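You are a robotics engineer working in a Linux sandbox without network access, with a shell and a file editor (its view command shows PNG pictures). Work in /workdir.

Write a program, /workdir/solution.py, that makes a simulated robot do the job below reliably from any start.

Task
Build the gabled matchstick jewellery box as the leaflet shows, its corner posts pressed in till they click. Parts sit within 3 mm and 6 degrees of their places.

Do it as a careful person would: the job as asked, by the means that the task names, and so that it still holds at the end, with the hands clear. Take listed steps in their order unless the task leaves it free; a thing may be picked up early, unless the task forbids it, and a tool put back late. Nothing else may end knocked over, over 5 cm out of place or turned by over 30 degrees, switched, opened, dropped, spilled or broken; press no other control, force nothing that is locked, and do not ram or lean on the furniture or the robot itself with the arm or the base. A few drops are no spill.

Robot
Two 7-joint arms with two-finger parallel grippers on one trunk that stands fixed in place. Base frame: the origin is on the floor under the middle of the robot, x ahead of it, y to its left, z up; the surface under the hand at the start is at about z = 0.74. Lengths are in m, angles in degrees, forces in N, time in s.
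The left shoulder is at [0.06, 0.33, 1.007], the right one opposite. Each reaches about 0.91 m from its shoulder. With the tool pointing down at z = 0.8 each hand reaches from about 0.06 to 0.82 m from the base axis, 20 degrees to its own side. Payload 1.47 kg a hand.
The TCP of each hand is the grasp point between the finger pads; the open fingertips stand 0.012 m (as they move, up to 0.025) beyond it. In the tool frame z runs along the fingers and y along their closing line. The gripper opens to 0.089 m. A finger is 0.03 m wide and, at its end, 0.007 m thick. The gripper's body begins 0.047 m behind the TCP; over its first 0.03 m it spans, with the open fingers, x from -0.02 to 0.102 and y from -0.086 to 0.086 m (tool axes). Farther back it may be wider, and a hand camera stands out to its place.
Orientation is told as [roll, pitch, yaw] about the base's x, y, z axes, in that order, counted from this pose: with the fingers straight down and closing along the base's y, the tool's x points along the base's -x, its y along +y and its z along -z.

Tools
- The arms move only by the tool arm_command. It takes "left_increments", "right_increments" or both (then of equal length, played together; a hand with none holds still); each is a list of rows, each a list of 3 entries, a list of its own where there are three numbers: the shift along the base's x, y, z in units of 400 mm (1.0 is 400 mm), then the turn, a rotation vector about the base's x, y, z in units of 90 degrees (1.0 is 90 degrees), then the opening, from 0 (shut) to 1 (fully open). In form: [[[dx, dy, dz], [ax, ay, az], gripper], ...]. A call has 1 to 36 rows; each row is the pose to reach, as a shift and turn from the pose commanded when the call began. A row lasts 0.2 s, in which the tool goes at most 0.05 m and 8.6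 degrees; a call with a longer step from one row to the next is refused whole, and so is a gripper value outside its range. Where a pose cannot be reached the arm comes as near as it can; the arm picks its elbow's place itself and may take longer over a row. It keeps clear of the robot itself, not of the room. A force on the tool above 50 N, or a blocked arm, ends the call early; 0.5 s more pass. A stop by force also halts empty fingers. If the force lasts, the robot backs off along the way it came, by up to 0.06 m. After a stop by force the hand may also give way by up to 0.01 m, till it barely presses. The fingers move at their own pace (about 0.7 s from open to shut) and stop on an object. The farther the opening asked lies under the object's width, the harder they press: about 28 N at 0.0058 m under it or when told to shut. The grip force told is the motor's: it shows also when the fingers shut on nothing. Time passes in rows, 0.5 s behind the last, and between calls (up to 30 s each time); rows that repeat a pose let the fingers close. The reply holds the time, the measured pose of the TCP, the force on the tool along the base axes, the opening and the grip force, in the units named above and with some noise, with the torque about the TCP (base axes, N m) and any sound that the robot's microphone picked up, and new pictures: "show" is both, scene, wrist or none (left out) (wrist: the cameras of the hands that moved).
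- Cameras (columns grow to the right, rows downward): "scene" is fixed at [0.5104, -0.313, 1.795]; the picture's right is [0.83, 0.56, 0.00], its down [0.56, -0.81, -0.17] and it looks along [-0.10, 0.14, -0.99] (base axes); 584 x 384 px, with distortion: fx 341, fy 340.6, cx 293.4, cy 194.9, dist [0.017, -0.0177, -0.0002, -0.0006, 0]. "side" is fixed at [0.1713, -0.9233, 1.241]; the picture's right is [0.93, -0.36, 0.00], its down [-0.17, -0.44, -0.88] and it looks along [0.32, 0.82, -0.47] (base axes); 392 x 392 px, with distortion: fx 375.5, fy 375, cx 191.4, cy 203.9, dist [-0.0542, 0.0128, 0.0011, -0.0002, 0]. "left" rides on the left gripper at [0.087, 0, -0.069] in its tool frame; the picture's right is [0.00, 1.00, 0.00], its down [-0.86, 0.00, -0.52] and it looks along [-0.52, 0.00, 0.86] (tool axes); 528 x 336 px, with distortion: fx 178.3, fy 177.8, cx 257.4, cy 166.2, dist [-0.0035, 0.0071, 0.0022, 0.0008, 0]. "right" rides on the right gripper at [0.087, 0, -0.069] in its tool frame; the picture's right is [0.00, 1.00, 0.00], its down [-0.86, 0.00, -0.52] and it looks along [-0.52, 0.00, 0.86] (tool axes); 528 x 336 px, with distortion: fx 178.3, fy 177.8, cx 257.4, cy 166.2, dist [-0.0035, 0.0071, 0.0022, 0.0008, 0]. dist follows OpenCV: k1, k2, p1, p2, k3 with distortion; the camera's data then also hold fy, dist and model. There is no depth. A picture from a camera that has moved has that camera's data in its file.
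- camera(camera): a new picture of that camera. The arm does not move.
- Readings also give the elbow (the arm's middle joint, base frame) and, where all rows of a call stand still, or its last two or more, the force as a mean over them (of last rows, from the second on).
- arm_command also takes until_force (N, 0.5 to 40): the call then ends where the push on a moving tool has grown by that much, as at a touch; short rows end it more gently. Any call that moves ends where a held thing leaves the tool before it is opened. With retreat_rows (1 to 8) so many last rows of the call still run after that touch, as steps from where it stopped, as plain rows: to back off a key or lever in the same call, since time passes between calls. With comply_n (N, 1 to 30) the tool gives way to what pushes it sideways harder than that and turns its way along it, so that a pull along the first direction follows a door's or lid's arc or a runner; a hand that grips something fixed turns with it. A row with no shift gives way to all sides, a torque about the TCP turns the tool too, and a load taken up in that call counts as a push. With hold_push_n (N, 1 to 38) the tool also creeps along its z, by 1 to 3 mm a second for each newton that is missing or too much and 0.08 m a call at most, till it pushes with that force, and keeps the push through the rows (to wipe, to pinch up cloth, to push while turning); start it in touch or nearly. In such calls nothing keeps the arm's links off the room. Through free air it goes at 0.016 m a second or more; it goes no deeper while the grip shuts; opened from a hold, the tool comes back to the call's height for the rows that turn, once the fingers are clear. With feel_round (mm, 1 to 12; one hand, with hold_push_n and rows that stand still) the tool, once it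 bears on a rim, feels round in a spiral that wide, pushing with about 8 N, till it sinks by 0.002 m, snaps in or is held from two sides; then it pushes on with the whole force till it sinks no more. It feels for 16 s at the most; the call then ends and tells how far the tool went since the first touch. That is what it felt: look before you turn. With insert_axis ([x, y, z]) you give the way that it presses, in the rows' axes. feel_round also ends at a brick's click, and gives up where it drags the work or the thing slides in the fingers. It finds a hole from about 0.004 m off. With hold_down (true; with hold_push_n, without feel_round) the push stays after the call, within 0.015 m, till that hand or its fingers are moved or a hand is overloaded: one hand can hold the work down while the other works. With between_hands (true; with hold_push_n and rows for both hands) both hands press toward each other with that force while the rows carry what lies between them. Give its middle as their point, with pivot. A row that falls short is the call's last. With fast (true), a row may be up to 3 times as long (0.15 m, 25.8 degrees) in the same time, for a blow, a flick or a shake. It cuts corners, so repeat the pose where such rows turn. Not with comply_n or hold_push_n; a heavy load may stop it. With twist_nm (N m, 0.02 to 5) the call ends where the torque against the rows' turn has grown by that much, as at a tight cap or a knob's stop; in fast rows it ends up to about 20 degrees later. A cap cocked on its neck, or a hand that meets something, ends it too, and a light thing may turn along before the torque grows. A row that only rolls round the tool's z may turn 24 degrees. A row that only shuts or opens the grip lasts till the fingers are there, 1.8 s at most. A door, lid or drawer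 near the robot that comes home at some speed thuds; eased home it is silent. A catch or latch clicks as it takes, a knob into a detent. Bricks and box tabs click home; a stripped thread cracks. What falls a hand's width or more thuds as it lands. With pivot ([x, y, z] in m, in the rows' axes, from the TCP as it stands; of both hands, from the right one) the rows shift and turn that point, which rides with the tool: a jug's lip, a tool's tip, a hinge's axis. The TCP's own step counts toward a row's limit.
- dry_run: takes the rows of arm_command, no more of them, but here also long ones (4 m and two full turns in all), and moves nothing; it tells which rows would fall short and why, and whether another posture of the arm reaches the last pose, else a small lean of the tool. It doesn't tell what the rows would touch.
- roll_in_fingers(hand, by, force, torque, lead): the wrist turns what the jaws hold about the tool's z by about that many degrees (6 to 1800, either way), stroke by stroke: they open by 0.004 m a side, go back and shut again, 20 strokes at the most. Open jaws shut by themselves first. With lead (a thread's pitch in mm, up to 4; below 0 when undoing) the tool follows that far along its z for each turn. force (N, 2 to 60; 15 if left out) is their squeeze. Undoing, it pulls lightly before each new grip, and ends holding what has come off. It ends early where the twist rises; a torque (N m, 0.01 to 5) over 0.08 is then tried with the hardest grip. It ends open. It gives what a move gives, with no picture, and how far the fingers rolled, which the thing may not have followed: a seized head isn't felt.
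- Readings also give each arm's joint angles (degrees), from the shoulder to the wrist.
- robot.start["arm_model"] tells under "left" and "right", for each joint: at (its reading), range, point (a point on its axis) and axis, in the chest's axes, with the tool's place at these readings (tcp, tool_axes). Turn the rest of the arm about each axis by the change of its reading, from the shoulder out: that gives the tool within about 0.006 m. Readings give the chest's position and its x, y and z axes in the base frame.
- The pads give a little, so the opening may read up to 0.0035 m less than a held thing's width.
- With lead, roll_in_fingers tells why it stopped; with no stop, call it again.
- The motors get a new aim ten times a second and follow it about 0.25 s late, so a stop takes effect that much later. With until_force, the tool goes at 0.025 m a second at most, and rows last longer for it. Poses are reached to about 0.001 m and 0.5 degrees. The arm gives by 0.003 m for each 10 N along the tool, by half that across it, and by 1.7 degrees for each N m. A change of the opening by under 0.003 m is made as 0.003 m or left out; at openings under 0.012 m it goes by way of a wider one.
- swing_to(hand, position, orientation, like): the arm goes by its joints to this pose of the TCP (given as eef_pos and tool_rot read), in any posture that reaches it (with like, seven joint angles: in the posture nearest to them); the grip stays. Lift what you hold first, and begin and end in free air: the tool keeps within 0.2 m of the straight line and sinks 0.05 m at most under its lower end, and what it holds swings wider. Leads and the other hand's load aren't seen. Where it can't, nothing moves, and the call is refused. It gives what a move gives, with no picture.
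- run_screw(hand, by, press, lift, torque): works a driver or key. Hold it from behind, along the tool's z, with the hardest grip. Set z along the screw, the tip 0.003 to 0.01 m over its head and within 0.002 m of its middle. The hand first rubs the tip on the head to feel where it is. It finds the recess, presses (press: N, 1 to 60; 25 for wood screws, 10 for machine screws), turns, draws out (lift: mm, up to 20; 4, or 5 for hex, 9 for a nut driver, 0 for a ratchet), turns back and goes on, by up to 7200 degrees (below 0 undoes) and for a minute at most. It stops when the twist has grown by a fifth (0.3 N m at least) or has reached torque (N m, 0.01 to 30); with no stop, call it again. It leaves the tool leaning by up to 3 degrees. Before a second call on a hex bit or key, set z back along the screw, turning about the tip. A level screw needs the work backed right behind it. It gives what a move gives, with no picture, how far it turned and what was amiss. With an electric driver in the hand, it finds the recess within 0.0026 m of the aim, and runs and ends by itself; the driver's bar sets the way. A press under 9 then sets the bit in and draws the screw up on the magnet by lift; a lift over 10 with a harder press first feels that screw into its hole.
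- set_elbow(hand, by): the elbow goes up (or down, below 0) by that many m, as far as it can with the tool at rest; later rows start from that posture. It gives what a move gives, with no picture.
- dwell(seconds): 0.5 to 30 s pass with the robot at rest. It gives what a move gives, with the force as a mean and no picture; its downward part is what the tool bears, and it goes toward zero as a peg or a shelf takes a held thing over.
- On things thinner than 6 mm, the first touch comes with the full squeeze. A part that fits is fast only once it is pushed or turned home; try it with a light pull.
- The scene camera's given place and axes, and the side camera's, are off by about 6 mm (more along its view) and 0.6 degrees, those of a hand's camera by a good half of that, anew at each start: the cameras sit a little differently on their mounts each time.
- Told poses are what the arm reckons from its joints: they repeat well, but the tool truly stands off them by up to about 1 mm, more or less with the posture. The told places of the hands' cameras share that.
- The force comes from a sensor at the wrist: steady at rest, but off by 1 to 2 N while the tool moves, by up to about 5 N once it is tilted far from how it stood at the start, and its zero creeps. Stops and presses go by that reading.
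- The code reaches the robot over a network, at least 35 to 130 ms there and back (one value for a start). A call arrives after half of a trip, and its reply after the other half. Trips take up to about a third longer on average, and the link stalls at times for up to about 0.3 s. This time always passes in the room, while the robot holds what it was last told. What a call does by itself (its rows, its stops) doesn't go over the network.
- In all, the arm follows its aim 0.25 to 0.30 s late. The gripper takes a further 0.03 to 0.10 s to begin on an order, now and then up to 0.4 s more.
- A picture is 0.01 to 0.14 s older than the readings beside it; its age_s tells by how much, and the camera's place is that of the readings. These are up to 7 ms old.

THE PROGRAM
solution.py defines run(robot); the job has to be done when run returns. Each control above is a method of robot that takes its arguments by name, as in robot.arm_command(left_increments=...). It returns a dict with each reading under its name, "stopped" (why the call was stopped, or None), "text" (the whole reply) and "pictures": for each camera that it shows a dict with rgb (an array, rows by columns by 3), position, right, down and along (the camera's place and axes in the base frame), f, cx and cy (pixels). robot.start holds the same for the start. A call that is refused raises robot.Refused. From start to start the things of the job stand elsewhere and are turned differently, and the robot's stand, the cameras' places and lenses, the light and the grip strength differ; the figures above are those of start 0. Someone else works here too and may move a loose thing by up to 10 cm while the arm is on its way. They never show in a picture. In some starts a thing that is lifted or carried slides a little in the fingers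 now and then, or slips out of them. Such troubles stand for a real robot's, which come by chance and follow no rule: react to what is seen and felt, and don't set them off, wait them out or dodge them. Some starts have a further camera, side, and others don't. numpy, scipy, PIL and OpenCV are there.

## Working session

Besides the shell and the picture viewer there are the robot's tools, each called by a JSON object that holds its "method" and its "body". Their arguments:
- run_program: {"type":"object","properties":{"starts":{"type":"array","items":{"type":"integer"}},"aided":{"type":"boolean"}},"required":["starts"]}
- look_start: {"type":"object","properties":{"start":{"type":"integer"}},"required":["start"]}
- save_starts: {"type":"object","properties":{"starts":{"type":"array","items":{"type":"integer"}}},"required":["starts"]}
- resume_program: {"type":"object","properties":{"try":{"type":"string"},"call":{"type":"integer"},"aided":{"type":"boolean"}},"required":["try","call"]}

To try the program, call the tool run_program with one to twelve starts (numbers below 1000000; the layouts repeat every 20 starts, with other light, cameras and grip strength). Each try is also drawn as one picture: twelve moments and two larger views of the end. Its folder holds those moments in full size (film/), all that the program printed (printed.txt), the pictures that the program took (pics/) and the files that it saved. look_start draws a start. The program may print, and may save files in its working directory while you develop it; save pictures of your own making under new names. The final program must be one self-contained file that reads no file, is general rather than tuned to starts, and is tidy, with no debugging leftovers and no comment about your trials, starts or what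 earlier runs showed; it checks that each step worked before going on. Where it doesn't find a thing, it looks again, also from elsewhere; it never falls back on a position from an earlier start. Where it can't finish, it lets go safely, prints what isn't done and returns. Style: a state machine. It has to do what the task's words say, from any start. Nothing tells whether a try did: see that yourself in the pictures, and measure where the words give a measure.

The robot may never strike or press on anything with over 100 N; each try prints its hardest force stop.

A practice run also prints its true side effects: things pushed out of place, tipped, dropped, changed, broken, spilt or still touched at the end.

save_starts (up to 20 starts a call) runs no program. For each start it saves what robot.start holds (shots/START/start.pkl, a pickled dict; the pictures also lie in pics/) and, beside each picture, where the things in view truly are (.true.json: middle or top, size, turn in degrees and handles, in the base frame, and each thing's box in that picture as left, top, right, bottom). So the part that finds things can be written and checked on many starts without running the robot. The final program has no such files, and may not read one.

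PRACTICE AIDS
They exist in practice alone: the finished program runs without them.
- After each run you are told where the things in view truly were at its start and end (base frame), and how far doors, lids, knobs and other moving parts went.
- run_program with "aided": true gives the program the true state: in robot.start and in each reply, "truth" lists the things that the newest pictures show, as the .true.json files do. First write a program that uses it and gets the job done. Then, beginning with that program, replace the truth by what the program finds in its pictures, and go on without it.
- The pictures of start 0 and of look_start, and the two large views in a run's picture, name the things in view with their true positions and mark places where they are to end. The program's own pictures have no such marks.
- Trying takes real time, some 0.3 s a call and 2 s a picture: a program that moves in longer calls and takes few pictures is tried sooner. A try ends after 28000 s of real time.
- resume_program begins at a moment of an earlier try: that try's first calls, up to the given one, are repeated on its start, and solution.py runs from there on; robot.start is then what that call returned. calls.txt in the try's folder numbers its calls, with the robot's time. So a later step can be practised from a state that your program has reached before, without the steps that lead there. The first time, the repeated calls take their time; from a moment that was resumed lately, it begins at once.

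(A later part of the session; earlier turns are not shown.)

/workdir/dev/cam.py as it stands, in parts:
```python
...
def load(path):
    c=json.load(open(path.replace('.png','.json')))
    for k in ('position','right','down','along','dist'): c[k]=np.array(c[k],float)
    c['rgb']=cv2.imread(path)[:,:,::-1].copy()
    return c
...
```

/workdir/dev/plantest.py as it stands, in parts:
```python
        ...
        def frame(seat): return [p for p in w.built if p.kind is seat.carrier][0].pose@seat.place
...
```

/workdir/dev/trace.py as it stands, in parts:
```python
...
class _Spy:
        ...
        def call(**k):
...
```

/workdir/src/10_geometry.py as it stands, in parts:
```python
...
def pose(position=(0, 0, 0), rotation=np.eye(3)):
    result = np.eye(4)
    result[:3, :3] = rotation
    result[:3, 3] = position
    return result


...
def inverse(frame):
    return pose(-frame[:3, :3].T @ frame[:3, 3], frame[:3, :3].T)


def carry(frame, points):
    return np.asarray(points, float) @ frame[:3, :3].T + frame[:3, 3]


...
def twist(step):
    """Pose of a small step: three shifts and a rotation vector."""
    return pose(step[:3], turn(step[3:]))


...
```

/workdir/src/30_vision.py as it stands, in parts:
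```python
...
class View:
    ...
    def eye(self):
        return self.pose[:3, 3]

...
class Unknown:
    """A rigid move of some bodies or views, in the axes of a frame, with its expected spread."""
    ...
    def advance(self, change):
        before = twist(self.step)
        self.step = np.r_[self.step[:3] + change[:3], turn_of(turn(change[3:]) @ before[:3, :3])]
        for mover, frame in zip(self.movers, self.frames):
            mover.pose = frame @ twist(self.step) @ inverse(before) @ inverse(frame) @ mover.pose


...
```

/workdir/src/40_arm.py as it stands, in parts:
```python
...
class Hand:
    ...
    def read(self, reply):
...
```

```bash
cd /workdir && cat dev/trace.py dev/only_posts.py dev/core.py build.sh && ls runs/015_start7 && cat runs/015_start7/log.txt
```

```text
# ---- development only ----
import time, pickle, os, sys
np.set_printoptions(precision=2, suppress=True, linewidth=200)
_T0 = time.time(); _N = [0]; _LOG = open('log.txt', 'w', buffering=1); _CALLS = [0]
def LOG(*a): print(*a, file=_LOG)
def _extra(text):
    return [l for l in text.split('\n') if not any(k in l for k in ('_eef_pos', '_tool_rot', '_contact_force', '_moment', '_width', '_grasp_force', '_joint angles', '_elbow', 'chest ', 'clock:', 'joints allow', 'mean force'))]
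def _overlay(view, matches, part, scale=3):
    im = cv2.resize(view.rgb.astype(np.uint8)[:, :, ::-1], None, fx=scale, fy=scale, interpolation=cv2.INTER_CUBIC)
    for m in matches:
        if m['view'] is not view: continue
        r, _, P = misfit(m); pl = view.project(P)[0]
        a = (view.pixels(pl) + 0.5) * scale - 0.5
        for p, w, rr in zip(a, m['weight'], r):
            col = (255, 0, 255) if w < 0.3 else ((255, 255, 0) if m['body'] is not part else (0, 255, 0)) if abs(rr) < 0.9 else (0, 255, 255)
            cv2.circle(im, tuple(np.round(p * 16).astype(int)), 16, col, -1, cv2.LINE_AA, 4)
    c = view.pixels(view.project(part.middle)[0]) * scale
    x0 = int(np.clip(c[0] - 300, 0, im.shape[1] - 600)); y0 = int(np.clip(c[1] - 250, 0, im.shape[0] - 500))
    return im[y0:y0 + 500, x0:x0 + 600]
def _save(tag, views, matches, part):
    _N[0] += 1
    name = '%03d_%s.jpg' % (_N[0], tag); cv2.imwrite(name, np.hstack([_overlay(v, matches, part) for v in views])); return name
_TRUTH = {}
_NAMES = {'cushion': 'ring cushion', 'dish': 'earring dish', 'lid': 'lid board', 'gable': 'gable end', 'post': 'corner post'}
def _true(part):
    ts = [t for t in _TRUTH.get('last', []) if t['name'] == _NAMES.get(part.kind.name, part.kind.name)]
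    if not ts: return ''
    t = min(ts, key=lambda t: np.linalg.norm(np.array(t['centre']) * 1000 - part.middle))
    return 'true-seen %s tilt %s' % ((np.array(t['centre']) * 1000 - part.middle).round(1), t['tilt'])
def TRACE(tag, *a):
    B = _TRUTH['builder']
    if isinstance(tag, Kind):
        if a[1] > 0.4: LOG('      find', tag.name, 'score %.2f share %.2f gain %.2f' % a[:3], a[3].middle.round(1), 'up', a[3].pose[2, :3])
    elif tag in ('pick', 'verify'):
        views, part, share, ref = a
        ms = [m for m in (match_edges(v, part, B.world.scene + v.hands, 2, 3) for v in views) if m]
        ref = ref if tag == 'pick' else ref.goal
        LOG('   ', tag, part.kind.name, 'share %.2f' % share, 'off', part.middle - carry(ref, part.kind.middle), turn_of(part.pose[:3, :3] @ ref[:3, :3].T), 'shift', B.job.hand.seen[:3, 3] - B.job.hand.tool[:3, 3], _true(part), _save(tag, views, ms, part))
    elif tag == 'measure':
        views, part, ms, slide, job = a
        LOG('    measure', 'share %.2f n %d' % support(ms, part), 'slide', slide.step, '+-', slide.error[[0, 2, 4]], 'off', part.middle - carry(job.goal, part.kind.middle), turn_of(part.pose[:3, :3] @ job.goal[:3, :3].T), _true(part), _save(tag, views, ms, part))
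    elif tag == 'insert':
        h = a[0]
        LOG('    insert h %.2f' % a[1], 'F', h.force, 'w %.1f' % h.width, 'lat', ((h.seen @ h.in_hand)[:3, 3] - B.job.goal[:3, 3])[:2])
    else:
        LOG('   ', tag, *a)
class _Spy:
    def __init__(self, robot): self._r = robot; self.start = robot.start; self.Refused = robot.Refused
    def __getattr__(self, name):
        f = getattr(self._r, name)
        def call(**k):
            try: r = f(**k)
            except self._r.Refused as e:
                LOG('      REFUSED', name, str(e)[:200]); raise
            _CALLS[0] += 1
            if r.get('truth'): _TRUTH['last'] = r['truth']
            ex = _extra(r['text']) if name != 'camera' else ''
            if ex or r['stopped']: LOG('      #%d' % _CALLS[0], name, r['stopped'] or '', str(ex)[:260])
            return r
        return call
def _wrap(name):
    f = getattr(Builder, name)
    def g(self):
        j = self.job
        info = ''
        if name == 'approach':
            ln = lambda t: np.degrees(np.arccos(np.clip(-t[2, 2], -1, 1)))
            info = '%s %s cost %.1f lean %.0f/%.0f w %.0f open %.0f/%.0f at %s to %s' % (j.part.kind.name, j.hand.name, j.plan.cost, ln(j.plan.pick @ j.plan.grip), ln(j.plan.put @ j.plan.grip), j.plan.width, j.plan.pick_opening, j.plan.put_opening, j.part.middle.round(0), j.goal[:3, 3].round(0))
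        if name == 'align': info = 'watchers %d' % len(j.watchers)
        LOG('#%d %.0fs' % (_CALLS[0], time.time() - _T0), name, info)
        try: return f(self)
        except Hitch as e:
            LOG('    HITCH', e); raise
    g.__name__ = name
    setattr(Builder, name, g)
for _n in 'begin survey inspect choose approach grasp carry align insert press release verify finish recover give_up'.split():
    if hasattr(Builder, _n): _wrap(_n)
def run(robot):
    b = _TRUTH['builder'] = Builder(_Spy(robot))
    if 'SETUP' in globals(): SETUP(b)
    b.run()
    LOG('END #%d %.0fs' % (_CALLS[0], time.time() - _T0), 'left', [s.kind.name for st in b.steps for s in st])
    print('END #%d %.0fs' % (_CALLS[0], time.time() - _T0), 'hitches', b.hitches, 'left', len([s for st in b.steps for s in st]))
def SETUP(b): b.steps=b.steps[:1]
import glob,json,sys,pickle,time
def TRACE(*a): pass
for _f in sorted(glob.glob('/workdir/src/*.py')):
    exec(compile(open(_f).read(),_f,'exec'))
np.set_printoptions(precision=2,suppress=True,linewidth=170)
def loadpic(path):
    c=json.load(open(path.replace('.png','.json')))
    c['rgb']=cv2.imread(path)[:,:,::-1].copy()
    return c
def overlay(view,matches,scale=3,crop=None,found=True):
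    im=cv2.resize(view.rgb.astype(np.uint8)[:,:,::-1],None,fx=scale,fy=scale,interpolation=cv2.INTER_CUBIC)
    for m in matches:
        if m['view'] is not view: continue
        r,_,P=misfit(m);pl=view.project(P)[0]
        a=(view.pixels(pl)+0.5)*scale-0.5;b=(view.pixels(pl-r[:,None]*m['normal'])+0.5)*scale-0.5
        for p,q,w,rr in zip(a,b,m['weight'],r):
            col=(255,0,255) if w<0.3 else (255,255,0) if abs(rr)<0.9 else (0,255,255)
            cv2.circle(im,tuple(np.round(p*16).astype(int)),16,col,-1,cv2.LINE_AA,4)
            if w>=0.3 and found: cv2.line(im,tuple(np.round(p*16).astype(int)),tuple(np.round(q*16).astype(int)),col,1,cv2.LINE_AA,4)
    if crop: im=im[int(crop[1]*scale):int(crop[3]*scale),int(crop[0]*scale):int(crop[2]*scale)]
    return im
def render(view,bodies,step=1):
    H,W=view.rgb.shape[:2]
    u,v=np.meshgrid(np.arange(0,W,step),np.arange(0,H,step))
    K=np.array([[view.scale[0],0,view.centre[0]],[0,view.scale[1],view.centre[1]],[0,0,1]])
    pl=cv2.undistortPoints(np.c_[u.ravel(),v.ravel()].astype(float)[:,None],K,view.dist).reshape(u.shape+(2,))*view.f
    return draw(view,pl,bodies)[0].astype(np.uint8)[:,:,::-1]
def tile(ims,cols,out='/workdir/v/a.png'):
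    H=max(i.shape[0] for i in ims);W=max(i.shape[1] for i in ims)
    ims=[cv2.copyMakeBorder(np.ascontiguousarray(i),0,H-i.shape[0],0,W-i.shape[1],0) for i in ims]
    while len(ims)%cols: ims.append(np.zeros_like(ims[0]))
    cv2.imwrite(out,np.vstack([np.hstack(ims[r:r+cols]) for r in range(0,len(ims),cols)]))
def unproj(view,uv):
    K=np.array([[view.scale[0],0,view.centre[0]],[0,view.scale[1],view.centre[1]],[0,0,1]])
    return cv2.undistortPoints(np.array(uv,float).reshape(-1,1,2),K,view.dist).reshape(-1,2)*view.f
def onplane(view,uv,axis,val):
    d=view.rays(unproj(view,uv));return view.eye+d*((val-view.eye[axis])/d[:,axis])[:,None]
def tri(obs):
    A=np.zeros((3,3));b=np.zeros(3)
    for v,uv in obs:
        d=unit(v.rays(unproj(v,uv))[0]);M=np.eye(3)-np.outer(d,d);A+=M;b+=M@v.eye
    return np.linalg.solve(A,b)
def ortho(view,frame,xr,yr,res):
    xs=np.arange(xr[0],xr[1],res);ys=np.arange(yr[1],yr[0],-res)
    X,Y=np.meshgrid(xs,ys);P=carry(frame,np.stack([X,Y,0*X],-1))
    im=np.clip(view.colours(view.project(P)[0]),0,255).astype(np.uint8)[:,:,::-1].copy()
    st=5 if res<0.12 else 10 if res<0.3 else 20
    for x in np.arange(np.ceil(xr[0]/st)*st,xr[1],st):
        c=int(round((x-xr[0])/res));cv2.line(im,(c,0),(c,8),(255,255,0));cv2.putText(im,'%d'%x,(c-8,20),0,0.35,(255,255,0),1)
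        for y in np.arange(np.ceil(yr[0]/st)*st,yr[1],st): cv2.circle(im,(c,int(round((yr[1]-y)/res))),1,(255,255,0),-1)
    for y in np.arange(np.ceil(yr[0]/st)*st,yr[1],st):
        r=int(round((yr[1]-y)/res));cv2.line(im,(0,r),(8,r),(255,255,0));cv2.putText(im,'%d'%y,(10,r+4),0,0.35,(255,255,0),1)
    return im
#!/bin/bash
# usage: build.sh [extra dev files]
cd /workdir; cat src/*.py "$@" > solution.py; python -m py_compile solution.py && wc -l solution.py
001_pick.jpg
002_measure.jpg
003_measure.jpg
004_measure.jpg
005_measure.jpg
006_verify.jpg
007_pick.jpg
008_measure.jpg
009_measure.jpg
010_measure.jpg
011_measure.jpg
012_verify.jpg
013_pick.jpg
014_measure.jpg
calls.txt
film
film.png
log.txt
pics
printed.txt
solution.py
#0 0s begin 
#5 7s survey 
      find lid score 0.45 share 0.90 gain 0.75 [411.9 -24.6 769.3] up [-0.  0.  1.]
      find lid score 0.23 share 0.46 gain 0.63 [412.  -66.7 769.4] up [-0. -0.  1.]
      find lid score 0.44 share 0.90 gain 0.75 [411.9 -24.6 769.3] up [-0.  0.  1.]
      find base score 0.24 share 0.96 gain 0.68 [569.3 -24.4 758.9] up [ 0. -0.  1.]
      find roof panel score 0.74 share 0.88 gain 0.86 [ 640.8 -258.5  762.2] up [ 0. -0.  1.]
      find roof panel score 0.79 share 0.89 gain 0.87 [ 640.9 -258.6  762.6] up [ 0.02 -0.    1.  ]
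      find roof panel score 0.76 share 0.96 gain 0.92 [ 640.8 -258.6  762.1] up [-0.  0.  1.]
      find roof panel score 0.76 share 0.98 gain 0.93 [ 640.8 -258.6  762.5] up [-0.01  0.    1.  ]
      find roof panel score 0.72 share 0.97 gain 0.88 [ 530.7 -249.7  762.2] up [ 0. -0.  1.]
      find roof panel score 0.76 share 0.97 gain 0.89 [ 530.7 -249.8  762.3] up [ 0.01 -0.    1.  ]
      find roof panel score 0.64 share 0.90 gain 0.84 [ 530.7 -249.7  762.2] up [-0.  0.  1.]
      find roof panel score 0.54 share 0.67 gain 0.74 [ 644.6 -261.9  751.1] up [-0.  0.  1.]
      find roof panel score 0.77 share 0.89 gain 0.87 [ 640.9 -258.6  762.6] up [ 0.02 -0.    1.  ]
      find roof panel score 0.53 share 0.74 gain 0.88 [ 644.3 -261.9  751.1] up [ 0. -0.  1.]
      find roof panel score 0.53 share 0.74 gain 0.88 [ 644.3 -261.9  751.1] up [ 0. -0.  1.]
      find long wall score 0.65 share 0.97 gain 0.77 [579.9 246.  788.3] up [-0.  0.  1.]
      find long wall score 0.67 share 0.97 gain 0.95 [627.  246.  788.3] up [-0. -0.  1.]
      find long wall score 0.43 share 0.74 gain 0.65 [532.8 264.  788.3] up [ 0. -0.  1.]
      find end wall score 0.74 share 0.91 gain 0.86 [532.8 190.6 788.2] up [ 0. -0.  1.]
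      find end wall score 0.58 share 0.95 gain 0.94 [532.7 301.2 788.3] up [-0. -0.  1.]
      find gable score 0.55 share 0.95 gain 0.88 [483.5 250.9 777.6] up [0. 0. 1.]
      find gable score 0.44 share 0.51 gain 0.88 [489.7 251.2 777.7] up [-0.  0.  1.]
      find gable score 0.44 share 0.95 gain 0.79 [431.6 250.8 777.6] up [ 0. -0.  1.]
      find gable score 0.33 share 0.52 gain 0.89 [425.  251.9 777.6] up [-0. -0.  1.]
      find post score 0.67 share 0.81 gain 0.79 [372.3 345.8 793.7] up [-0.  0.  1.]
      find post score 0.65 share 0.74 gain 0.91 [372.3 189.7 793.8] up [0. 0. 1.]
      find post score 0.63 share 0.69 gain 0.89 [372.4 293.6 793.7] up [-0.  0.  1.]
      find post score 0.66 share 0.70 gain 0.85 [372.4 241.5 793.8] up [-0.  0.  1.]
      find post score 0.61 share 0.69 gain 0.89 [372.4 293.6 793.7] up [ 0. -0.  1.]
      find cushion score 0.55 share 0.96 gain 0.89 [ 382.1 -183.   762.3] up [-0. -0.  1.]
      find cushion score 0.61 share 0.96 gain 0.89 [ 382.2 -183.   762.6] up [-0.   -0.01  1.  ]
      find cushion score 0.54 share 0.52 gain 0.84 [ 386.7 -184.1  759. ] up [ 0.04 -0.16  0.99]
      find cushion score 0.59 share 0.52 gain 0.85 [ 386.  -182.3  760. ] up [ 0.25 -0.07  0.97]
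      find cushion score 0.45 share 0.51 gain 0.73 [ 378.2 -181.9  751.3] up [ 0. -0.  1.]
      find cushion score 0.60 share 0.55 gain 0.85 [ 379.  -183.1  757.7] up [0.24 0.02 0.97]
      find cushion score 0.62 share 0.96 gain 0.89 [ 382.1 -183.   762.6] up [-0.01 -0.01  1.  ]
      find dish score 0.77 share 0.94 gain 0.71 [ 490.4 -381.5  762.7] up [-0.  0.  1.]
      find dish score 0.78 share 0.91 gain 0.72 [ 490.8 -381.6  762. ] up [-0.02  0.02  1.  ]
      find dish score 0.47 share 0.96 gain 0.74 [ 382.3 -327.3  762.6] up [ 0. -0.  1.]
      find dish score 0.54 share 0.96 gain 0.74 [ 382.3 -327.3  762.3] up [ 0.   -0.01  1.  ]
      find dish score 0.63 share 0.91 gain 0.74 [ 490.8 -381.6  762.1] up [ 0.02 -0.02  1.  ]
      find dish score 0.38 share 0.49 gain 0.70 [ 490.5 -382.3  762.7] up [ 0. -0.  1.]
      find dish score 0.64 share 0.91 gain 0.74 [ 490.8 -381.6  762.1] up [ 0.02 -0.02  1.  ]
      find ridge score 0.58 share 0.95 gain 0.83 [ 636.4 -405.   767.8] up [ 0. -0.  1.]
      find ridge score 0.57 share 0.96 gain 0.83 [ 636.4 -405.   768.1] up [ 0.01 -0.01  1.  ]
      find ridge score 0.57 share 0.96 gain 0.83 [ 636.4 -405.   768.1] up [ 0.01 -0.01  1.  ]
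      find ridge score 0.36 share 0.54 gain 0.52 [ 657.7 -387.7  767.8] up [ 0. -0.  1.]
      find ridge score 0.36 share 0.55 gain 0.56 [ 656.3 -388.3  769.1] up [-0.  0.  1.]
      find finial score 0.75 share 0.85 gain 0.98 [ 425.6 -404.4  762.6] up [-0.  0.  1.]
      find finial score 0.76 share 0.75 gain 0.99 [ 425.  -403.9  764.5] up [ 0.21 -0.16  0.96]
      find finial score 0.72 share 0.50 gain 0.84 [ 513.6 -459.2  751.5] up [-0. -0.  1.]
      find finial score 0.70 share 0.54 gain 0.92 [ 512.8 -458.9  748.3] up [0.05 0.08 1.  ]
      find finial score 0.74 share 0.96 gain 0.93 [ 513.2 -463.   747.9] up [0. 1. 0.]
      find finial score 0.75 share 0.98 gain 0.94 [ 513.2 -463.3  747.2] up [-0.15  0.99 -0.05]
      find finial score 0.67 share 0.60 gain 0.81 [ 513.3 -461.3  747.9] up [ 0.  1. -0.]
      find finial score 0.67 share 0.47 gain 0.41 [ 426.2 -409.5  758.9] up [0. 1. 0.]
      find finial score 0.66 share 0.44 gain 0.56 [ 425.7 -407.3  760.6] up [-0.03  1.    0.04]
      find finial score 0.69 share 0.55 gain 0.59 [ 424.8 -401.1  758.9] up [ 0.  1. -0.]
      find finial score 0.70 share 0.58 gain 0.58 [ 424.4 -400.6  760.2] up [-0.05  1.   -0.01]
      find finial score 0.69 share 0.60 gain 0.53 [ 425.3 -400.4  758.9] up [0. 1. 0.]
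      find finial score 0.70 share 0.63 gain 0.90 [ 426.4 -405.   760. ] up [-0.45  0.33  0.83]
#53 84s choose 
#53 86s approach post right cost 0.2 lean 0/0 w 18 open 34/34 at [372. 190. 794.] to [ 612. -104.  767.]
    pick post share 0.88 off [0.3  0.26 0.01] [ 0.  -0.   0.2] shift [-1.49  0.15  0.77] true-seen [  0.4 155.    0.2] tilt 0 001_pick.jpg
#58 107s grasp 
#61 116s carry 
#66 139s align watchers 2
    measure share 0.51 n 118 slide [-1.15  0.43  0.77  0.46  0.47 -0.07] +- [0.39 0.35 0.29] off [-0.57 -0.11 23.68] [ 0.56  0.58 -0.02] true-seen [-238.5  449.3  -29.7] tilt 0 002_measure.jpg
    measure share 0.49 n 110 slide [ 0.01  0.41  0.26  0.01  0.43 -0.02] +- [0.43 0.4  0.26] off [ 0.34  0.23 11.57] [ 0.5   0.09 -0.02] true-seen [-239.4  448.9  -17.6] tilt 0 003_measure.jpg
    measure share 0.50 n 108 slide [-0.28 -0.03  0.23  0.01  0.43 -0.11] +- [0.45 0.42 0.27] off [ 0.28 -0.42 10.57] [ 0.62 -0.17  0.1 ] true-seen [-239.4  449.5  -16.7] tilt 0 004_measure.jpg
    measure share 0.50 n 107 slide [-1.31 -0.16  1.31  0.21  0.98 -0.15] +- [0.48 0.44 0.28] off [-0.1  -0.7  10.26] [0.91 0.05 0.26] true-seen [-239.   449.8  -16.3] tilt 0 005_measure.jpg
#96 179s insert 
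      #97 arm_command stopped in row 9 (right hand): the force on the tool changed by as much as was asked; the commanded pose now lies on the row's line, as far along as the tool got ["stopped in row 9 (right hand): the force on the tool changed by as much as was asked; the commanded pose now lies on the row's line, as far along as the tool got"]
    insert h 5.13 F [ 0.  -0.5  0. ] w 17.9 lat [-0.05  0.12]
#97 183s press 
    insert h 5.32 F [-1.9 -0.9  3.8] w 17.9 lat [ 0.65 -0.08]
    insert h 5.33 F [-3.3 -1.6  6.8] w 17.9 lat [ 0.85 -0.09]
    insert h 5.23 F [-3.6 -1.1  9.6] w 17.9 lat [0.76 0.02]
    insert h 5.12 F [-5.2 -1.9 12.6] w 17.9 lat [0.85 0.02]
    insert h 5.12 F [-6.4 -2.3 15.6] w 17.9 lat [0.95 0.02]
    insert h 5.12 F [-7.9 -3.  18.8] w 17.9 lat [1.15 0.12]
#104 203s release 
#106 209s verify 
    verify post share 0.68 off [ 0.13 -0.38  0.37] [-0.05  0.03  1.32] shift [-1.28  0.89  1.28] true-seen [-239.2  449.4   -6.4] tilt 0 006_verify.jpg
#109 211s choose 
#109 212s approach post right cost 0.2 lean 0/0 w 18 open 34/34 at [372. 242. 794.] to [612.  56. 767.]
    pick post share 0.88 off [0.22 0.65 0.  ] [-0.   -0.    0.13] shift [-1.94  0.19  0.39] true-seen [  0.4 102.8   0.2] tilt 0 007_pick.jpg
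#116 223s grasp 
#119 234s carry 
#126 251s align watchers 2
    measure share 0.57 n 134 slide [ 0.51  1.11  2.19  0.37 -0.46 -0.04] +- [0.28 0.29 0.29] off [-0.55  0.91 22.94] [-0.23  0.61 -0.01] true-seen [-238.1  288.3  -28.9] tilt 0 008_measure.jpg
    measure share 0.58 n 140 slide [-1.03 -0.12  0.62  0.08  0.78 -0.16] +- [0.3  0.3  0.21] off [-0.22 -0.22 10.98] [0.54 0.02 0.15] true-seen [-238.5  289.4  -16.9] tilt 0 009_measure.jpg
    measure share 0.56 n 136 slide [-0.93 -0.04  1.19  0.04  1.02 -0.14] +- [0.31 0.31 0.23] off [ 0.16 -0.19 10.8 ] [ 1.14 -0.27  0.3 ] true-seen [-238.9  289.5  -16.6] tilt 0 010_measure.jpg
    measure share 0.56 n 129 slide [ 0.55  0.13 -0.4   0.07 -1.08 -0.02] +- [0.39 0.39 0.3 ] off [-3.6  -4.44 12.5 ] [-1.34  0.12  0.25] true-seen [-238.6  289.2  -18. ] tilt 0 011_measure.jpg
#148 281s insert 
      #149 arm_command stopped in row 7 (right hand): the force on the tool changed by as much as was asked; the commanded pose now lies on the row's line, as far along as the tool got ["stopped in row 7 (right hand): the force on the tool changed by as much as was asked; the commanded pose now lies on the row's line, as far along as the tool got"]
    insert h 8.46 F [ 0.  -0.4  0.7] w 17.9 lat [0.06 0.1 ]
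#149 284s press 
    insert h 8.46 F [-0.8 -1.   3.5] w 17.9 lat [0.05 0.11]
    insert h 8.36 F [-1.8 -1.9  6.2] w 17.9 lat [0.15 0.11]
    insert h 8.36 F [-3.1 -2.7  9. ] w 17.9 lat [0.25 0.21]
    insert h 8.36 F [-2.9 -2.5 10.7] w 17.9 lat [0.37 0.22]
    insert h 8.36 F [-4.2 -3.3 13.5] w 17.9 lat [0.46 0.42]
    insert h 8.36 F [-4.7 -3.6 15.8] w 17.9 lat [0.67 0.72]
#156 305s release 
#158 310s verify 
    verify post share 0.80 off [ 0.29 -0.02 -0.25] [ 0.32 -1.44 -2.63] shift [-1.38  0.86  1.3 ] true-seen [-242.5  284.8   -5.2] tilt 0 012_verify.jpg
#161 312s choose 
#161 313s approach post right cost 0.4 lean 0/12 w 18 open 34/34 at [372. 294. 794.] to [513.  69. 767.]
    pick post share 0.79 off [0.15 0.6  0.  ] [ 0.   -0.    0.03] shift [-2.15  0.35  0.59] true-seen [ 0.4 50.8  0.3] tilt 0 013_pick.jpg
#168 324s grasp 
#171 334s carry 
#176 356s align watchers 2
    measure share 0.49 n 98 slide [-1.07  0.5   0.13  0.74 -0.46  0.01] +- [0.41 0.4  0.31] off [ 7690.83 -1412.63   279.16] [0.75 0.84 0.01] true-seen [-139.9  274.3  -25.5] tilt 0 014_measure.jpg
      #180 arm_command  ['right hand out of reach, approached as far as the arm can: row 11 (row 11: the arm would meet the other arm; short by 0.039 m and 0.0 degrees)']
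      #181 arm_command  ['right hand out of reach, approached as far as the arm can: row 1 (row 1: the arm would meet the other arm; short by 0.04 m and 0.0 degrees)']
      #182 arm_command  ['right hand out of reach, approached as far as the arm can: row 1 (row 1: the arm would meet the other arm; short by 0.04 m and 0.0 degrees)']
      #183 arm_command  ['right hand out of reach, approached as far as the arm can: row 1 (row 1: the arm would meet the other arm; short by 0.04 m and 0.0 degrees)']
      #184 arm_command  ['right hand out of reach, approached as far as the arm can: row 1 (row 1: the arm would meet the other arm; short by 0.04 m and 0.0 degrees)']
    HITCH the board is not where it was
END #187 375s left ['post', 'post']
```

```bash
cd /workdir && python - <<'E'
import cv2,numpy as np
ims=[cv2.imread(f'runs/015_start7/{n}') for n in ('002_measure.jpg','005_measure.jpg','006_verify.jpg')]
cv2.imwrite('v/a.png',np.vstack(ims))
E
cat runs/015_start7/printed.txt | head -40; ls runs/015_start7/pics | head -80
```

```text
Hitch: the board is not where it was.
END #187 375s hitches 1 left 2
000_left.json
000_left.png
000_right.json
000_right.png
000_scene.json
000_scene.png
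000_side.json
000_side.png
006_scene.json
006_scene.png
012_left.json
012_left.png
017_left.json
017_left.png
022_left.json
022_left.png
025_left.json
025_left.png
030_left.json
030_left.png
033_left.json
033_left.png
042_right.json
042_right.png
047_right.json
047_right.png
052_right.json
052_right.png
056_right.json
056_right.png
061_right.json
061_right.png
064_right.json
064_right.png
071_right.json
071_right.png
083_right.json
083_right.png
084_left.json
084_left.png
090_right.json
090_right.png
091_left.json
091_left.png
099_right.json
099_right.png
100_left.json
100_left.png
108_right.json
108_right.png
109_left.json
109_left.png
128_right.json
128_right.png
129_left.json
129_left.png
138_right.json
138_right.png
152_right.json
152_right.png
153_left.json
153_left.png
158_right.json
158_right.png
159_left.json
159_left.png
163_right.json
163_right.png
164_left.json
164_left.png
169_right.json
169_right.png
170_left.json
170_left.png
186_right.json
186_right.png
187_left.json
187_left.png
195_right.json
195_right.png
```

View /workdir/v/a.png

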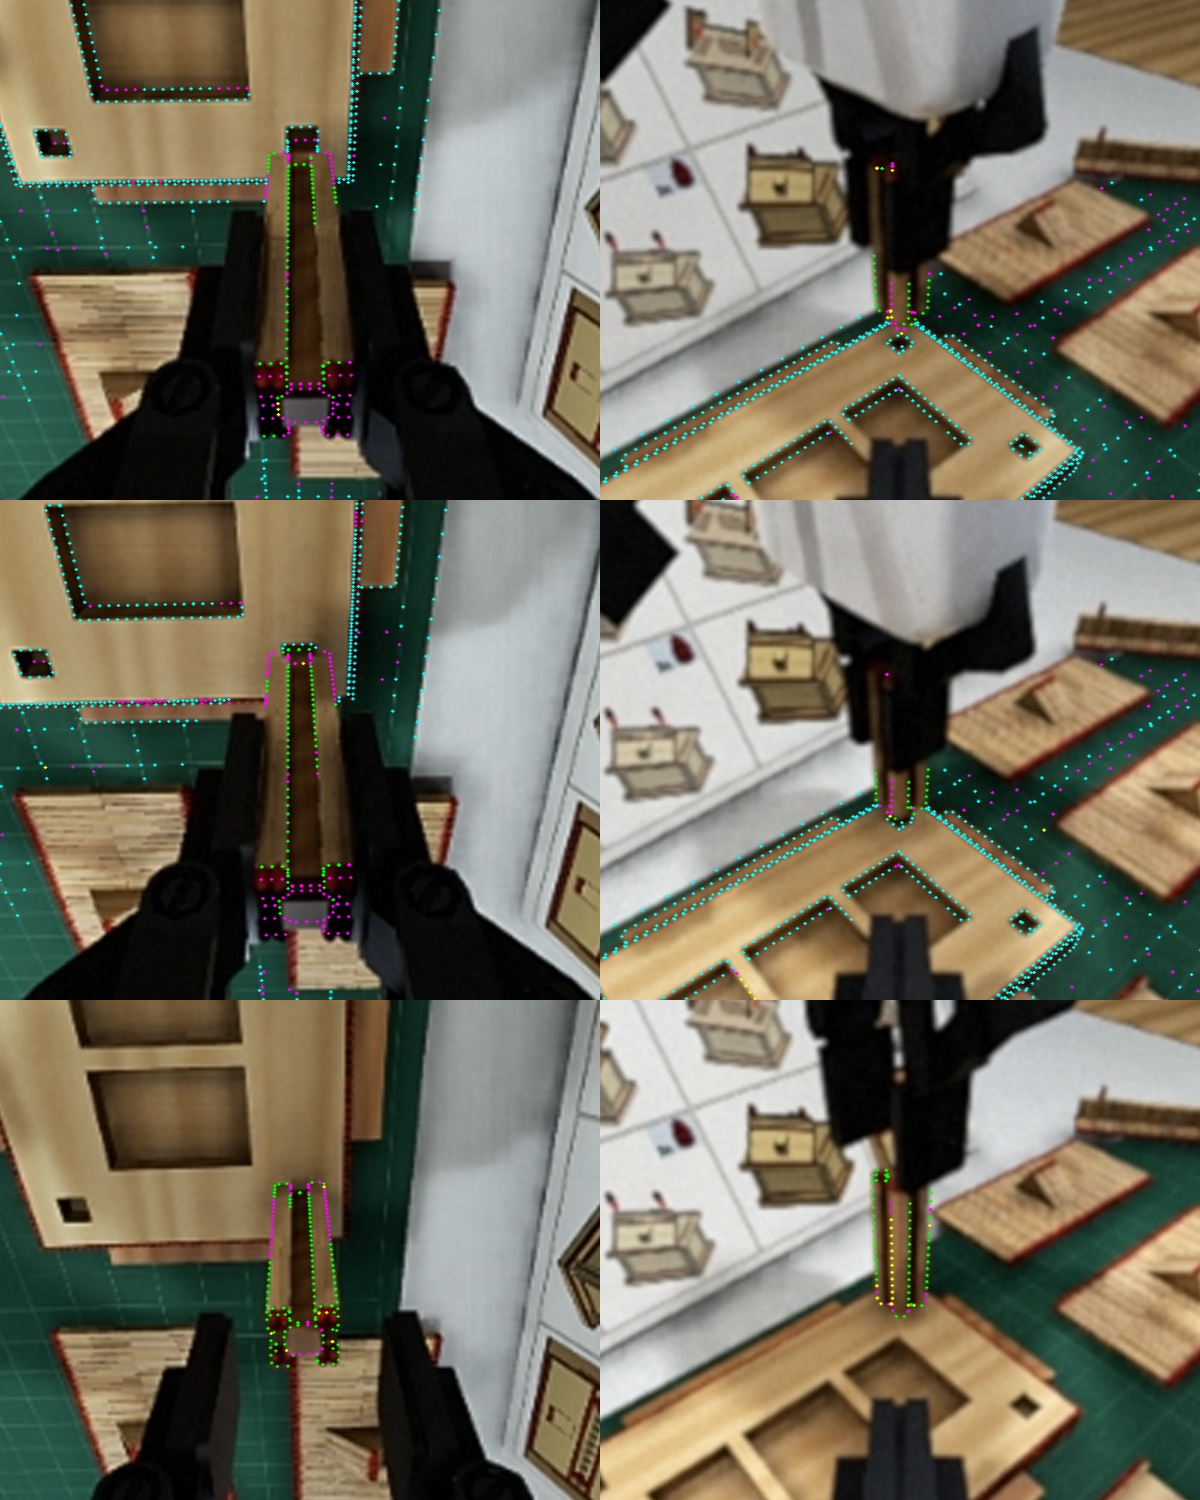

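```bash
cd /workdir && sed -n '80,135p' runs/015_start7/calls.txt | cut -c1-150; python - <<'E'
import cv2,numpy as np,json
ims=[]
for n in ('084_left','109_left','129_left'):
    im=cv2.imread(f'runs/015_start7/pics/{n}.png')
    c=im[110:230,215:305]
    c=cv2.resize(c,None,fx=6,fy=6,interpolation=cv2.INTER_CUBIC)
    ims.append((255*(c/255.)**0.65).astype(np.uint8))
cv2.imwrite('v/a.png',np.hstack(ims))
E
python -c "
import json;print(json.load(open('/workdir/shots/7/pics/000_scene.true.json'))[:3] if False else open('/workdir/shots/7/pics/000_scene.true.json').read()[:1200])" 2>&1 | head -30; ls shots/7 shots/7/pics
```

```text
80 131.0 s arm_command
81 132.1 s dwell
82 132.1 s camera
83 132.2 s camera
84 133.7 s arm_command
85 134.9 s arm_command
86 136.1 s arm_command
87 137.3 s arm_command
88 138.5 s arm_command
89 139.6 s dwell
90 139.6 s camera
91 139.7 s camera
92 141.0 s arm_command
93 142.2 s arm_command
94 143.4 s arm_command
95 144.7 s arm_command
96 145.9 s arm_command
97 148.3 s arm_command
98 149.3 s arm_command
99 150.4 s arm_command
100 151.4 s arm_command
101 152.4 s arm_command
102 153.4 s arm_command
103 154.4 s arm_command
104 155.4 s arm_command
105 156.8 s arm_command
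106 158.2 s arm_command
107 159.3 s dwell
108 159.3 s camera
109 159.4 s camera
110 161.9 s arm_command
111 164.4 s swing_to
112 166.7 s swing_to
113 167.6 s arm_command
114 170.0 s swing_to
115 171.0 s dwell
116 171.1 s camera
117 175.4 s arm_command
118 176.8 s arm_command
119 178.4 s arm_command
120 180.2 s arm_command
121 181.3 s swing_to
122 182.4 s swing_to
123 184.2 s arm_command
124 186.8 s swing_to
125 189.3 s swing_to
126 190.1 s arm_command
127 191.2 s dwell
128 191.2 s camera
129 191.3 s camera
130 192.8 s arm_command
131 193.9 s arm_command
132 195.2 s arm_command
133 196.2 s dwell
134 196.3 s camera
135 196.4 s camera
{"time_s": 0.0, "things": [{"name": "ring cushion", "centre": [0.382, -0.183, 0.763], "size": [0.044, 0.05, 0.024], "yaw": -90.0, "tilt": 0, "foot_top_z": [0.751, 0.774], "box": [297, 248, 323, 272]}, {"name": "earring dish", "centre": [0.49, -0.381, 0.763], "size": [0.034, 0.05, 0.024], "yaw": -84.0, "tilt": 0, "foot_top_z": [0.751, 0.775], "box": [388, 271, 407, 296]}, {"name": "earring dish", "centre": [0.382, -0.327, 0.763], "size": [0.034, 0.05, 0.024], "yaw": -90.0, "tilt": 0, "foot_top_z": [0.751, 0.775]}, {"name": "long wall", "centre": [0.627, 0.245, 0.788], "size": [0.149, 0.005, 0.075], "yaw": -90.0, "tilt": 0, "foot_top_z": [0.751, 0.826], "box": [241, 70, 280, 115]}, {"name": "long wall", "centre": [0.58, 0.245, 0.788], "size": [0.149, 0.005, 0.075], "yaw": -90.0, "tilt": 0, "foot_top_z": [0.751, 0.826], "box": [228, 80, 268, 125]}, {"name": "end wall", "centre": [0.533, 0.3, 0.788], "size": [0.074, 0.005, 0.075], "yaw": -90.0, "tilt": 0, "foot_top_z": [0.751, 0.826], "box": [212, 87, 235, 115]}, {"name": "end wall", "centre": [0.533, 0.19, 0.788], "size": [0.074, 0.005, 0.075], "yaw": -90.0, "tilt": 0, "foot_top_z": [0.751, 0.826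], "box": [239, 111, 261, 140]}, {"name
shots/7:
pics
start.pkl

shots/7/pics:
000_left.json
000_left.png
000_left.true.json
000_right.json
000_right.png
000_right.true.json
000_scene.json
000_scene.png
000_scene.true.json
000_side.json
000_side.png
000_side.true.json
```

View /workdir/v/a.png

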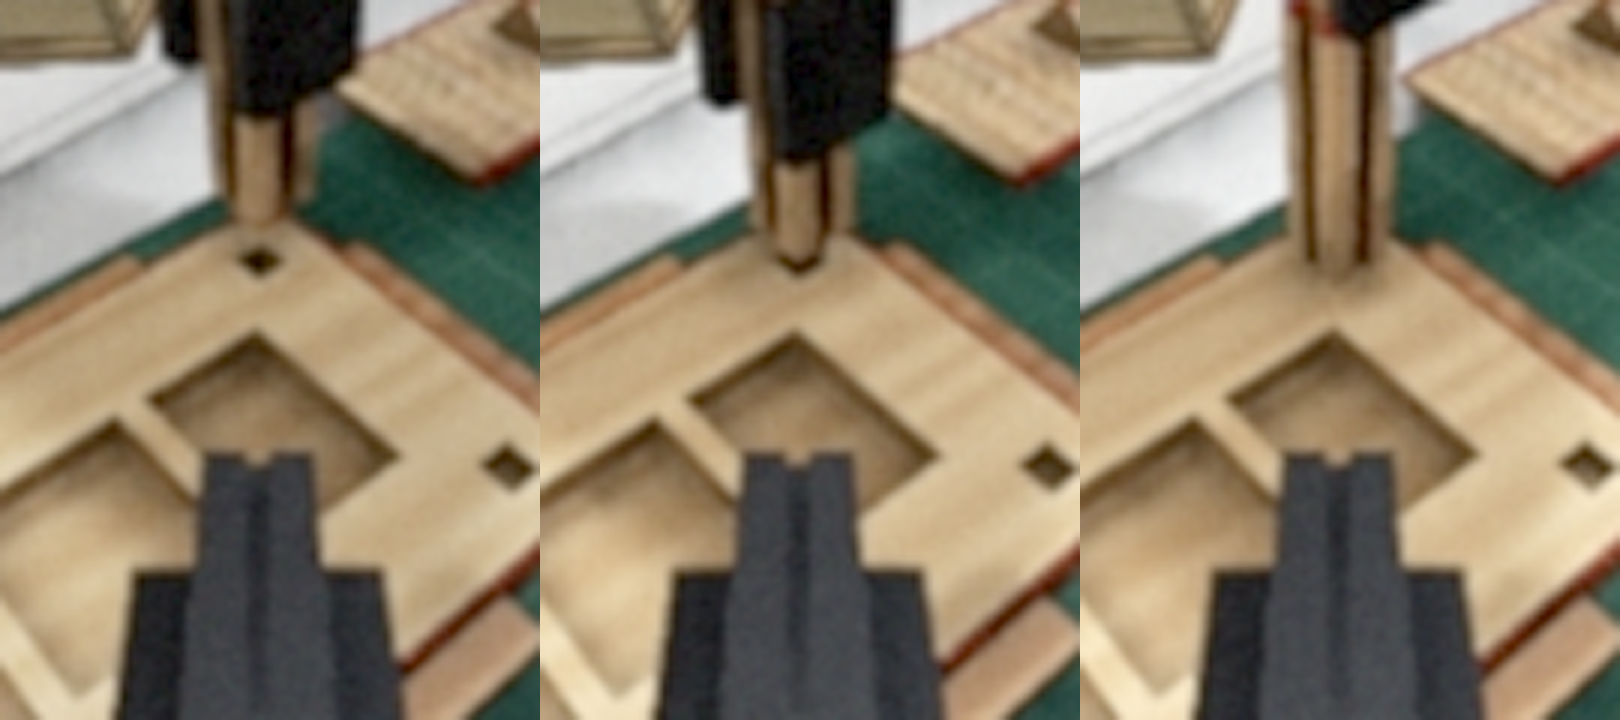

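```bash
cd /workdir && python - <<'E'
import re
p='src/10_geometry.py'; s=open(p).read()
s=s.replace('''def carry(frame, points):''','''def trued(frame):
    """The pose without the rounding errors that long chains of products leave in its axes."""
    axes = frame[:3, :3]
    return pose(frame[:3, 3], axes @ (1.5 * np.eye(3) - 0.5 * axes.T @ axes))


def carry(frame, points):''',1)
open(p,'w').write(s)
p='src/30_vision.py'; s=open(p).read()
s=s.replace("mover.pose = frame @ twist(self.step) @ inverse(before) @ inverse(frame) @ mover.pose","mover.pose = trued(frame @ twist(self.step) @ inverse(before) @ inverse(frame) @ mover.pose)")
open(p,'w').write(s)
E
cat > solution.py <<'E'
import numpy as np
def show(tag,r):
    print(tag, r['right_eef_pos'], r['right_tool_rot'], r['right_contact_force'], r['right_moment'], r['right_width'], r['stopped'])
    print('    ',[l for l in r['text'].split('\n') if not any(k in l for k in ('_eef_pos', '_tool_rot', '_contact_force', '_moment', '_width', '_grasp_force', '_joint angles', '_elbow', 'chest ','joints allow'))])
def run(robot):
    show('start',robot.start)
    for f in (10,20,28,37):
        r=robot.arm_command(right_increments=[[[0,0,0],[0,0,0],0]]*8,hold_push_n=f,comply_n=3)
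        show(f,r)
    r=robot.dwell(seconds=0.5); show('dwell',r)
    robot.camera(camera='left')
    r=robot.arm_command(right_increments=[[[0,0,k/400],[0,0,0],0] for k in range(1,4)],until_force=8); show('pull',r)
    r=robot.arm_command(right_increments=[[[0,0,k/400],[0,0,0],0] for k in range(1,4)],until_force=8); show('pull',r)
    robot.camera(camera='left')
E
```

```text
(no output)
```

{"method": "resume_program", "body": {"try": "015_start7", "call": 97, "aided": true}}

```text
start 7: the program ran to its end; ended at 161 s after 9 calls; force stops 0; side effects: house post3 is still touched; picture: runs/016_start7/film.png
truly, at the start (base frame, m): ring cushion middle [0.382, -0.183, 0.763], turned -90.0 degrees; earring dish middle [0.49, -0.381, 0.763], turned -84.0 degrees; earring dish middle [0.382, -0.327, 0.763], turned -90.0 degrees; long wall middle [0.627, 0.245, 0.788], turned -90.0 degrees; long wall middle [0.58, 0.245, 0.788], turned -90.0 degrees; end wall middle [0.533, 0.3, 0.788], turned -90.0 degrees; end wall middle [0.533, 0.19, 0.788], turned -90.0 degrees; lid board middle [0.412, -0.025, 0.769], turned -90.0 degrees; gable end middle [0.432, 0.25, 0.778], turned -90.0 degrees; gable end middle [0.484, 0.25, 0.778], turned 90.0 degrees; roof panel middle [0.53, -0.25, 0.762], turned -90.0 degrees; roof panel middle [0.64, -0.259, 0.762], turned 89.0 degrees; ridge middle [0.635, -0.405, 0.769], turned -141.0 degrees; finial middle [0.425, -0.404, 0.762], turned 127.0 degrees; finial middle [0.513, -0.463, 0.747], turned 175.0 degrees; corner post middle [0.373, 0.345, 0.794], turned -90.0 degrees
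truly, at the end (base frame, m): ring cushion middle [0.382, -0.183, 0.763], turned -90.0 degrees; earring dish middle [0.49, -0.381, 0.763], turned -84.0 degrees; earring dish middle [0.382, -0.327, 0.763], turned -90.0 degrees; long wall middle [0.627, 0.245, 0.788], turned -90.0 degrees; long wall middle [0.58, 0.245, 0.788], turned -90.0 degrees; end wall middle [0.533, 0.3, 0.788], turned -90.0 degrees; end wall middle [0.533, 0.19, 0.788], turned -90.0 degrees; lid board middle [0.412, -0.025, 0.769], turned -90.0 degrees; gable end middle [0.432, 0.25, 0.778], turned -90.0 degrees; gable end middle [0.484, 0.25, 0.778], turned 90.0 degrees; roof panel middle [0.53, -0.25, 0.762], turned -90.0 degrees; roof panel middle [0.64, -0.259, 0.762], turned 89.0 degrees; ridge middle [0.635, -0.405, 0.769], turned -141.0 degrees; finial middle [0.425, -0.404, 0.762], turned 127.0 degrees; finial middle [0.513, -0.463, 0.747], turned 175.0 degrees; corner post middle [0.373, 0.345, 0.794], turned -90.0 degrees
start [0.6113, -0.1014, 0.8341] [1.0, -2.9, -90.7] [0.0, -0.5, 0.0] [0.09, 0.01, 0.01] 0.0179 stopped in row 9 (right hand): the force on the tool changed by as much as was asked; the commanded pose now lies on the row's line, as far along as the tool got
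     ['clock: 148.3', "stopped in row 9 (right hand): the force on the tool changed by as much as was asked; the commanded pose now lies on the row's line, as far along as the tool got"]
10 [0.6115, -0.1027, 0.8274] [0.5, -2.7, -90.7] [-2.3, -0.2, 7.9] [-0.01, 0.14, 0.01] 0.0179 None
     ['clock: 150.5', 'left_mean force: [-0.64, 0.39, 0.68]', 'right_mean force: [-2.57, -0.64, 6.46]']
20 [0.6112, -0.1024, 0.8269] [1.0, -2.7, -90.7] [-3.3, -0.7, 19.7] [-0.05, 0.21, 0.01] 0.0179 None
     ['clock: 152.8', 'left_mean force: [-0.64, 0.36, 0.68]', 'right_mean force: [-4.22, -0.99, 17.65]']
28 [0.6115, -0.1031, 0.812] [0.9, -2.6, -90.6] [-2.6, 0.1, 21.0] [-0.02, 0.3, 0.02] 0.0179 None
     ['clock: 155.0', 'left_mean force: [-0.67, 0.42, 0.7]', 'right_mean force: [-2.94, -0.34, 20.8]', 'heard: snap']
37 [0.612, -0.1037, 0.7955] [1.2, -2.4, -90.5] [-3.7, 0.1, 34.6] [-0.1, 0.53, 0.07] 0.0179 None
     ['clock: 157.2', 'left_mean force: [-0.69, 0.45, 0.68]', 'right_mean force: [-4.28, -0.47, 27.85]']
dwell [0.612, -0.1037, 0.7955] [1.2, -2.4, -90.5] [-3.8, 0.1, 34.6] [-0.1, 0.53, 0.06] 0.0179 None
     ['clock: 158.2', 'left_mean force: [-0.66, 0.42, 0.68]', 'right_mean force: [-3.71, -0.02, 34.6]']
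pull [0.6119, -0.1038, 0.7955] [1.2, -2.4, -90.5] [1.7, 2.7, 28.4] [-0.07, 0.48, 0.05] 0.0179 None
     ['clock: 159.5']
pull [0.6119, -0.1038, 0.7955] [1.2, -2.4, -90.5] [4.4, 3.9, 23.4] [-0.04, 0.4, 0.04] 0.0179 None
     ['clock: 160.7']
```

```bash
cd /workdir
cat > solution.py <<'E'
import numpy as np
def show(tag,r):
    print(tag, r['right_eef_pos'], r['right_tool_rot'], r['right_contact_force'], r['right_moment'], r['right_width'], r['stopped'])
    print('    ',[l for l in r['text'].split('\n') if not any(k in l for k in ('_eef_pos', '_tool_rot', '_contact_force', '_moment', '_width', '_grasp_force', '_joint angles', '_elbow', 'chest ','joints allow','left_'))])
def run(robot):
    def cmd(tag,rows,**k):
        try:
            r=robot.arm_command(right_increments=[[[x/400,y/400,z/400],[0,0,0],g] for x,y,z,g in rows],**k); show(tag,r); return r
        except robot.Refused as e: print(tag,'REFUSED',e)
    cmd('axis',[(0,0,0,0)]*6,hold_push_n=4,comply_n=2,insert_axis=[0,0,-1])
    cmd('feel',[(0,0,0,0)]*3,hold_push_n=8,feel_round=2,insert_axis=[0,0,-1])
    cmd('up2',[(0,0,2,0)]*2)
    cmd('up2',[(0,0,2,0)]*2)
    cmd('open',[(0,0,0,.4)]*2)
    r=cmd('rise',[(0,0,25,.4),(0,0,50,.4),(0,0,50,0),(0,0,50,0),(0,0,50,0)])
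    robot.camera(camera='left')
    cmd('touch',[(0,0,-k,0) for k in range(2,24,2)],until_force=4)
    robot.camera(camera='left')
    for k in range(8):
        r=cmd('press',[(0,0,-k,0) for k in range(1,4)],comply_n=2)
        if 'snap' in r['text']: break
    robot.camera(camera='left')
    cmd('rise',[(0,0,k,0) for k in range(3,30,3)],comply_n=2)
    robot.camera(camera='left')
E
```

```text
(no output)
```

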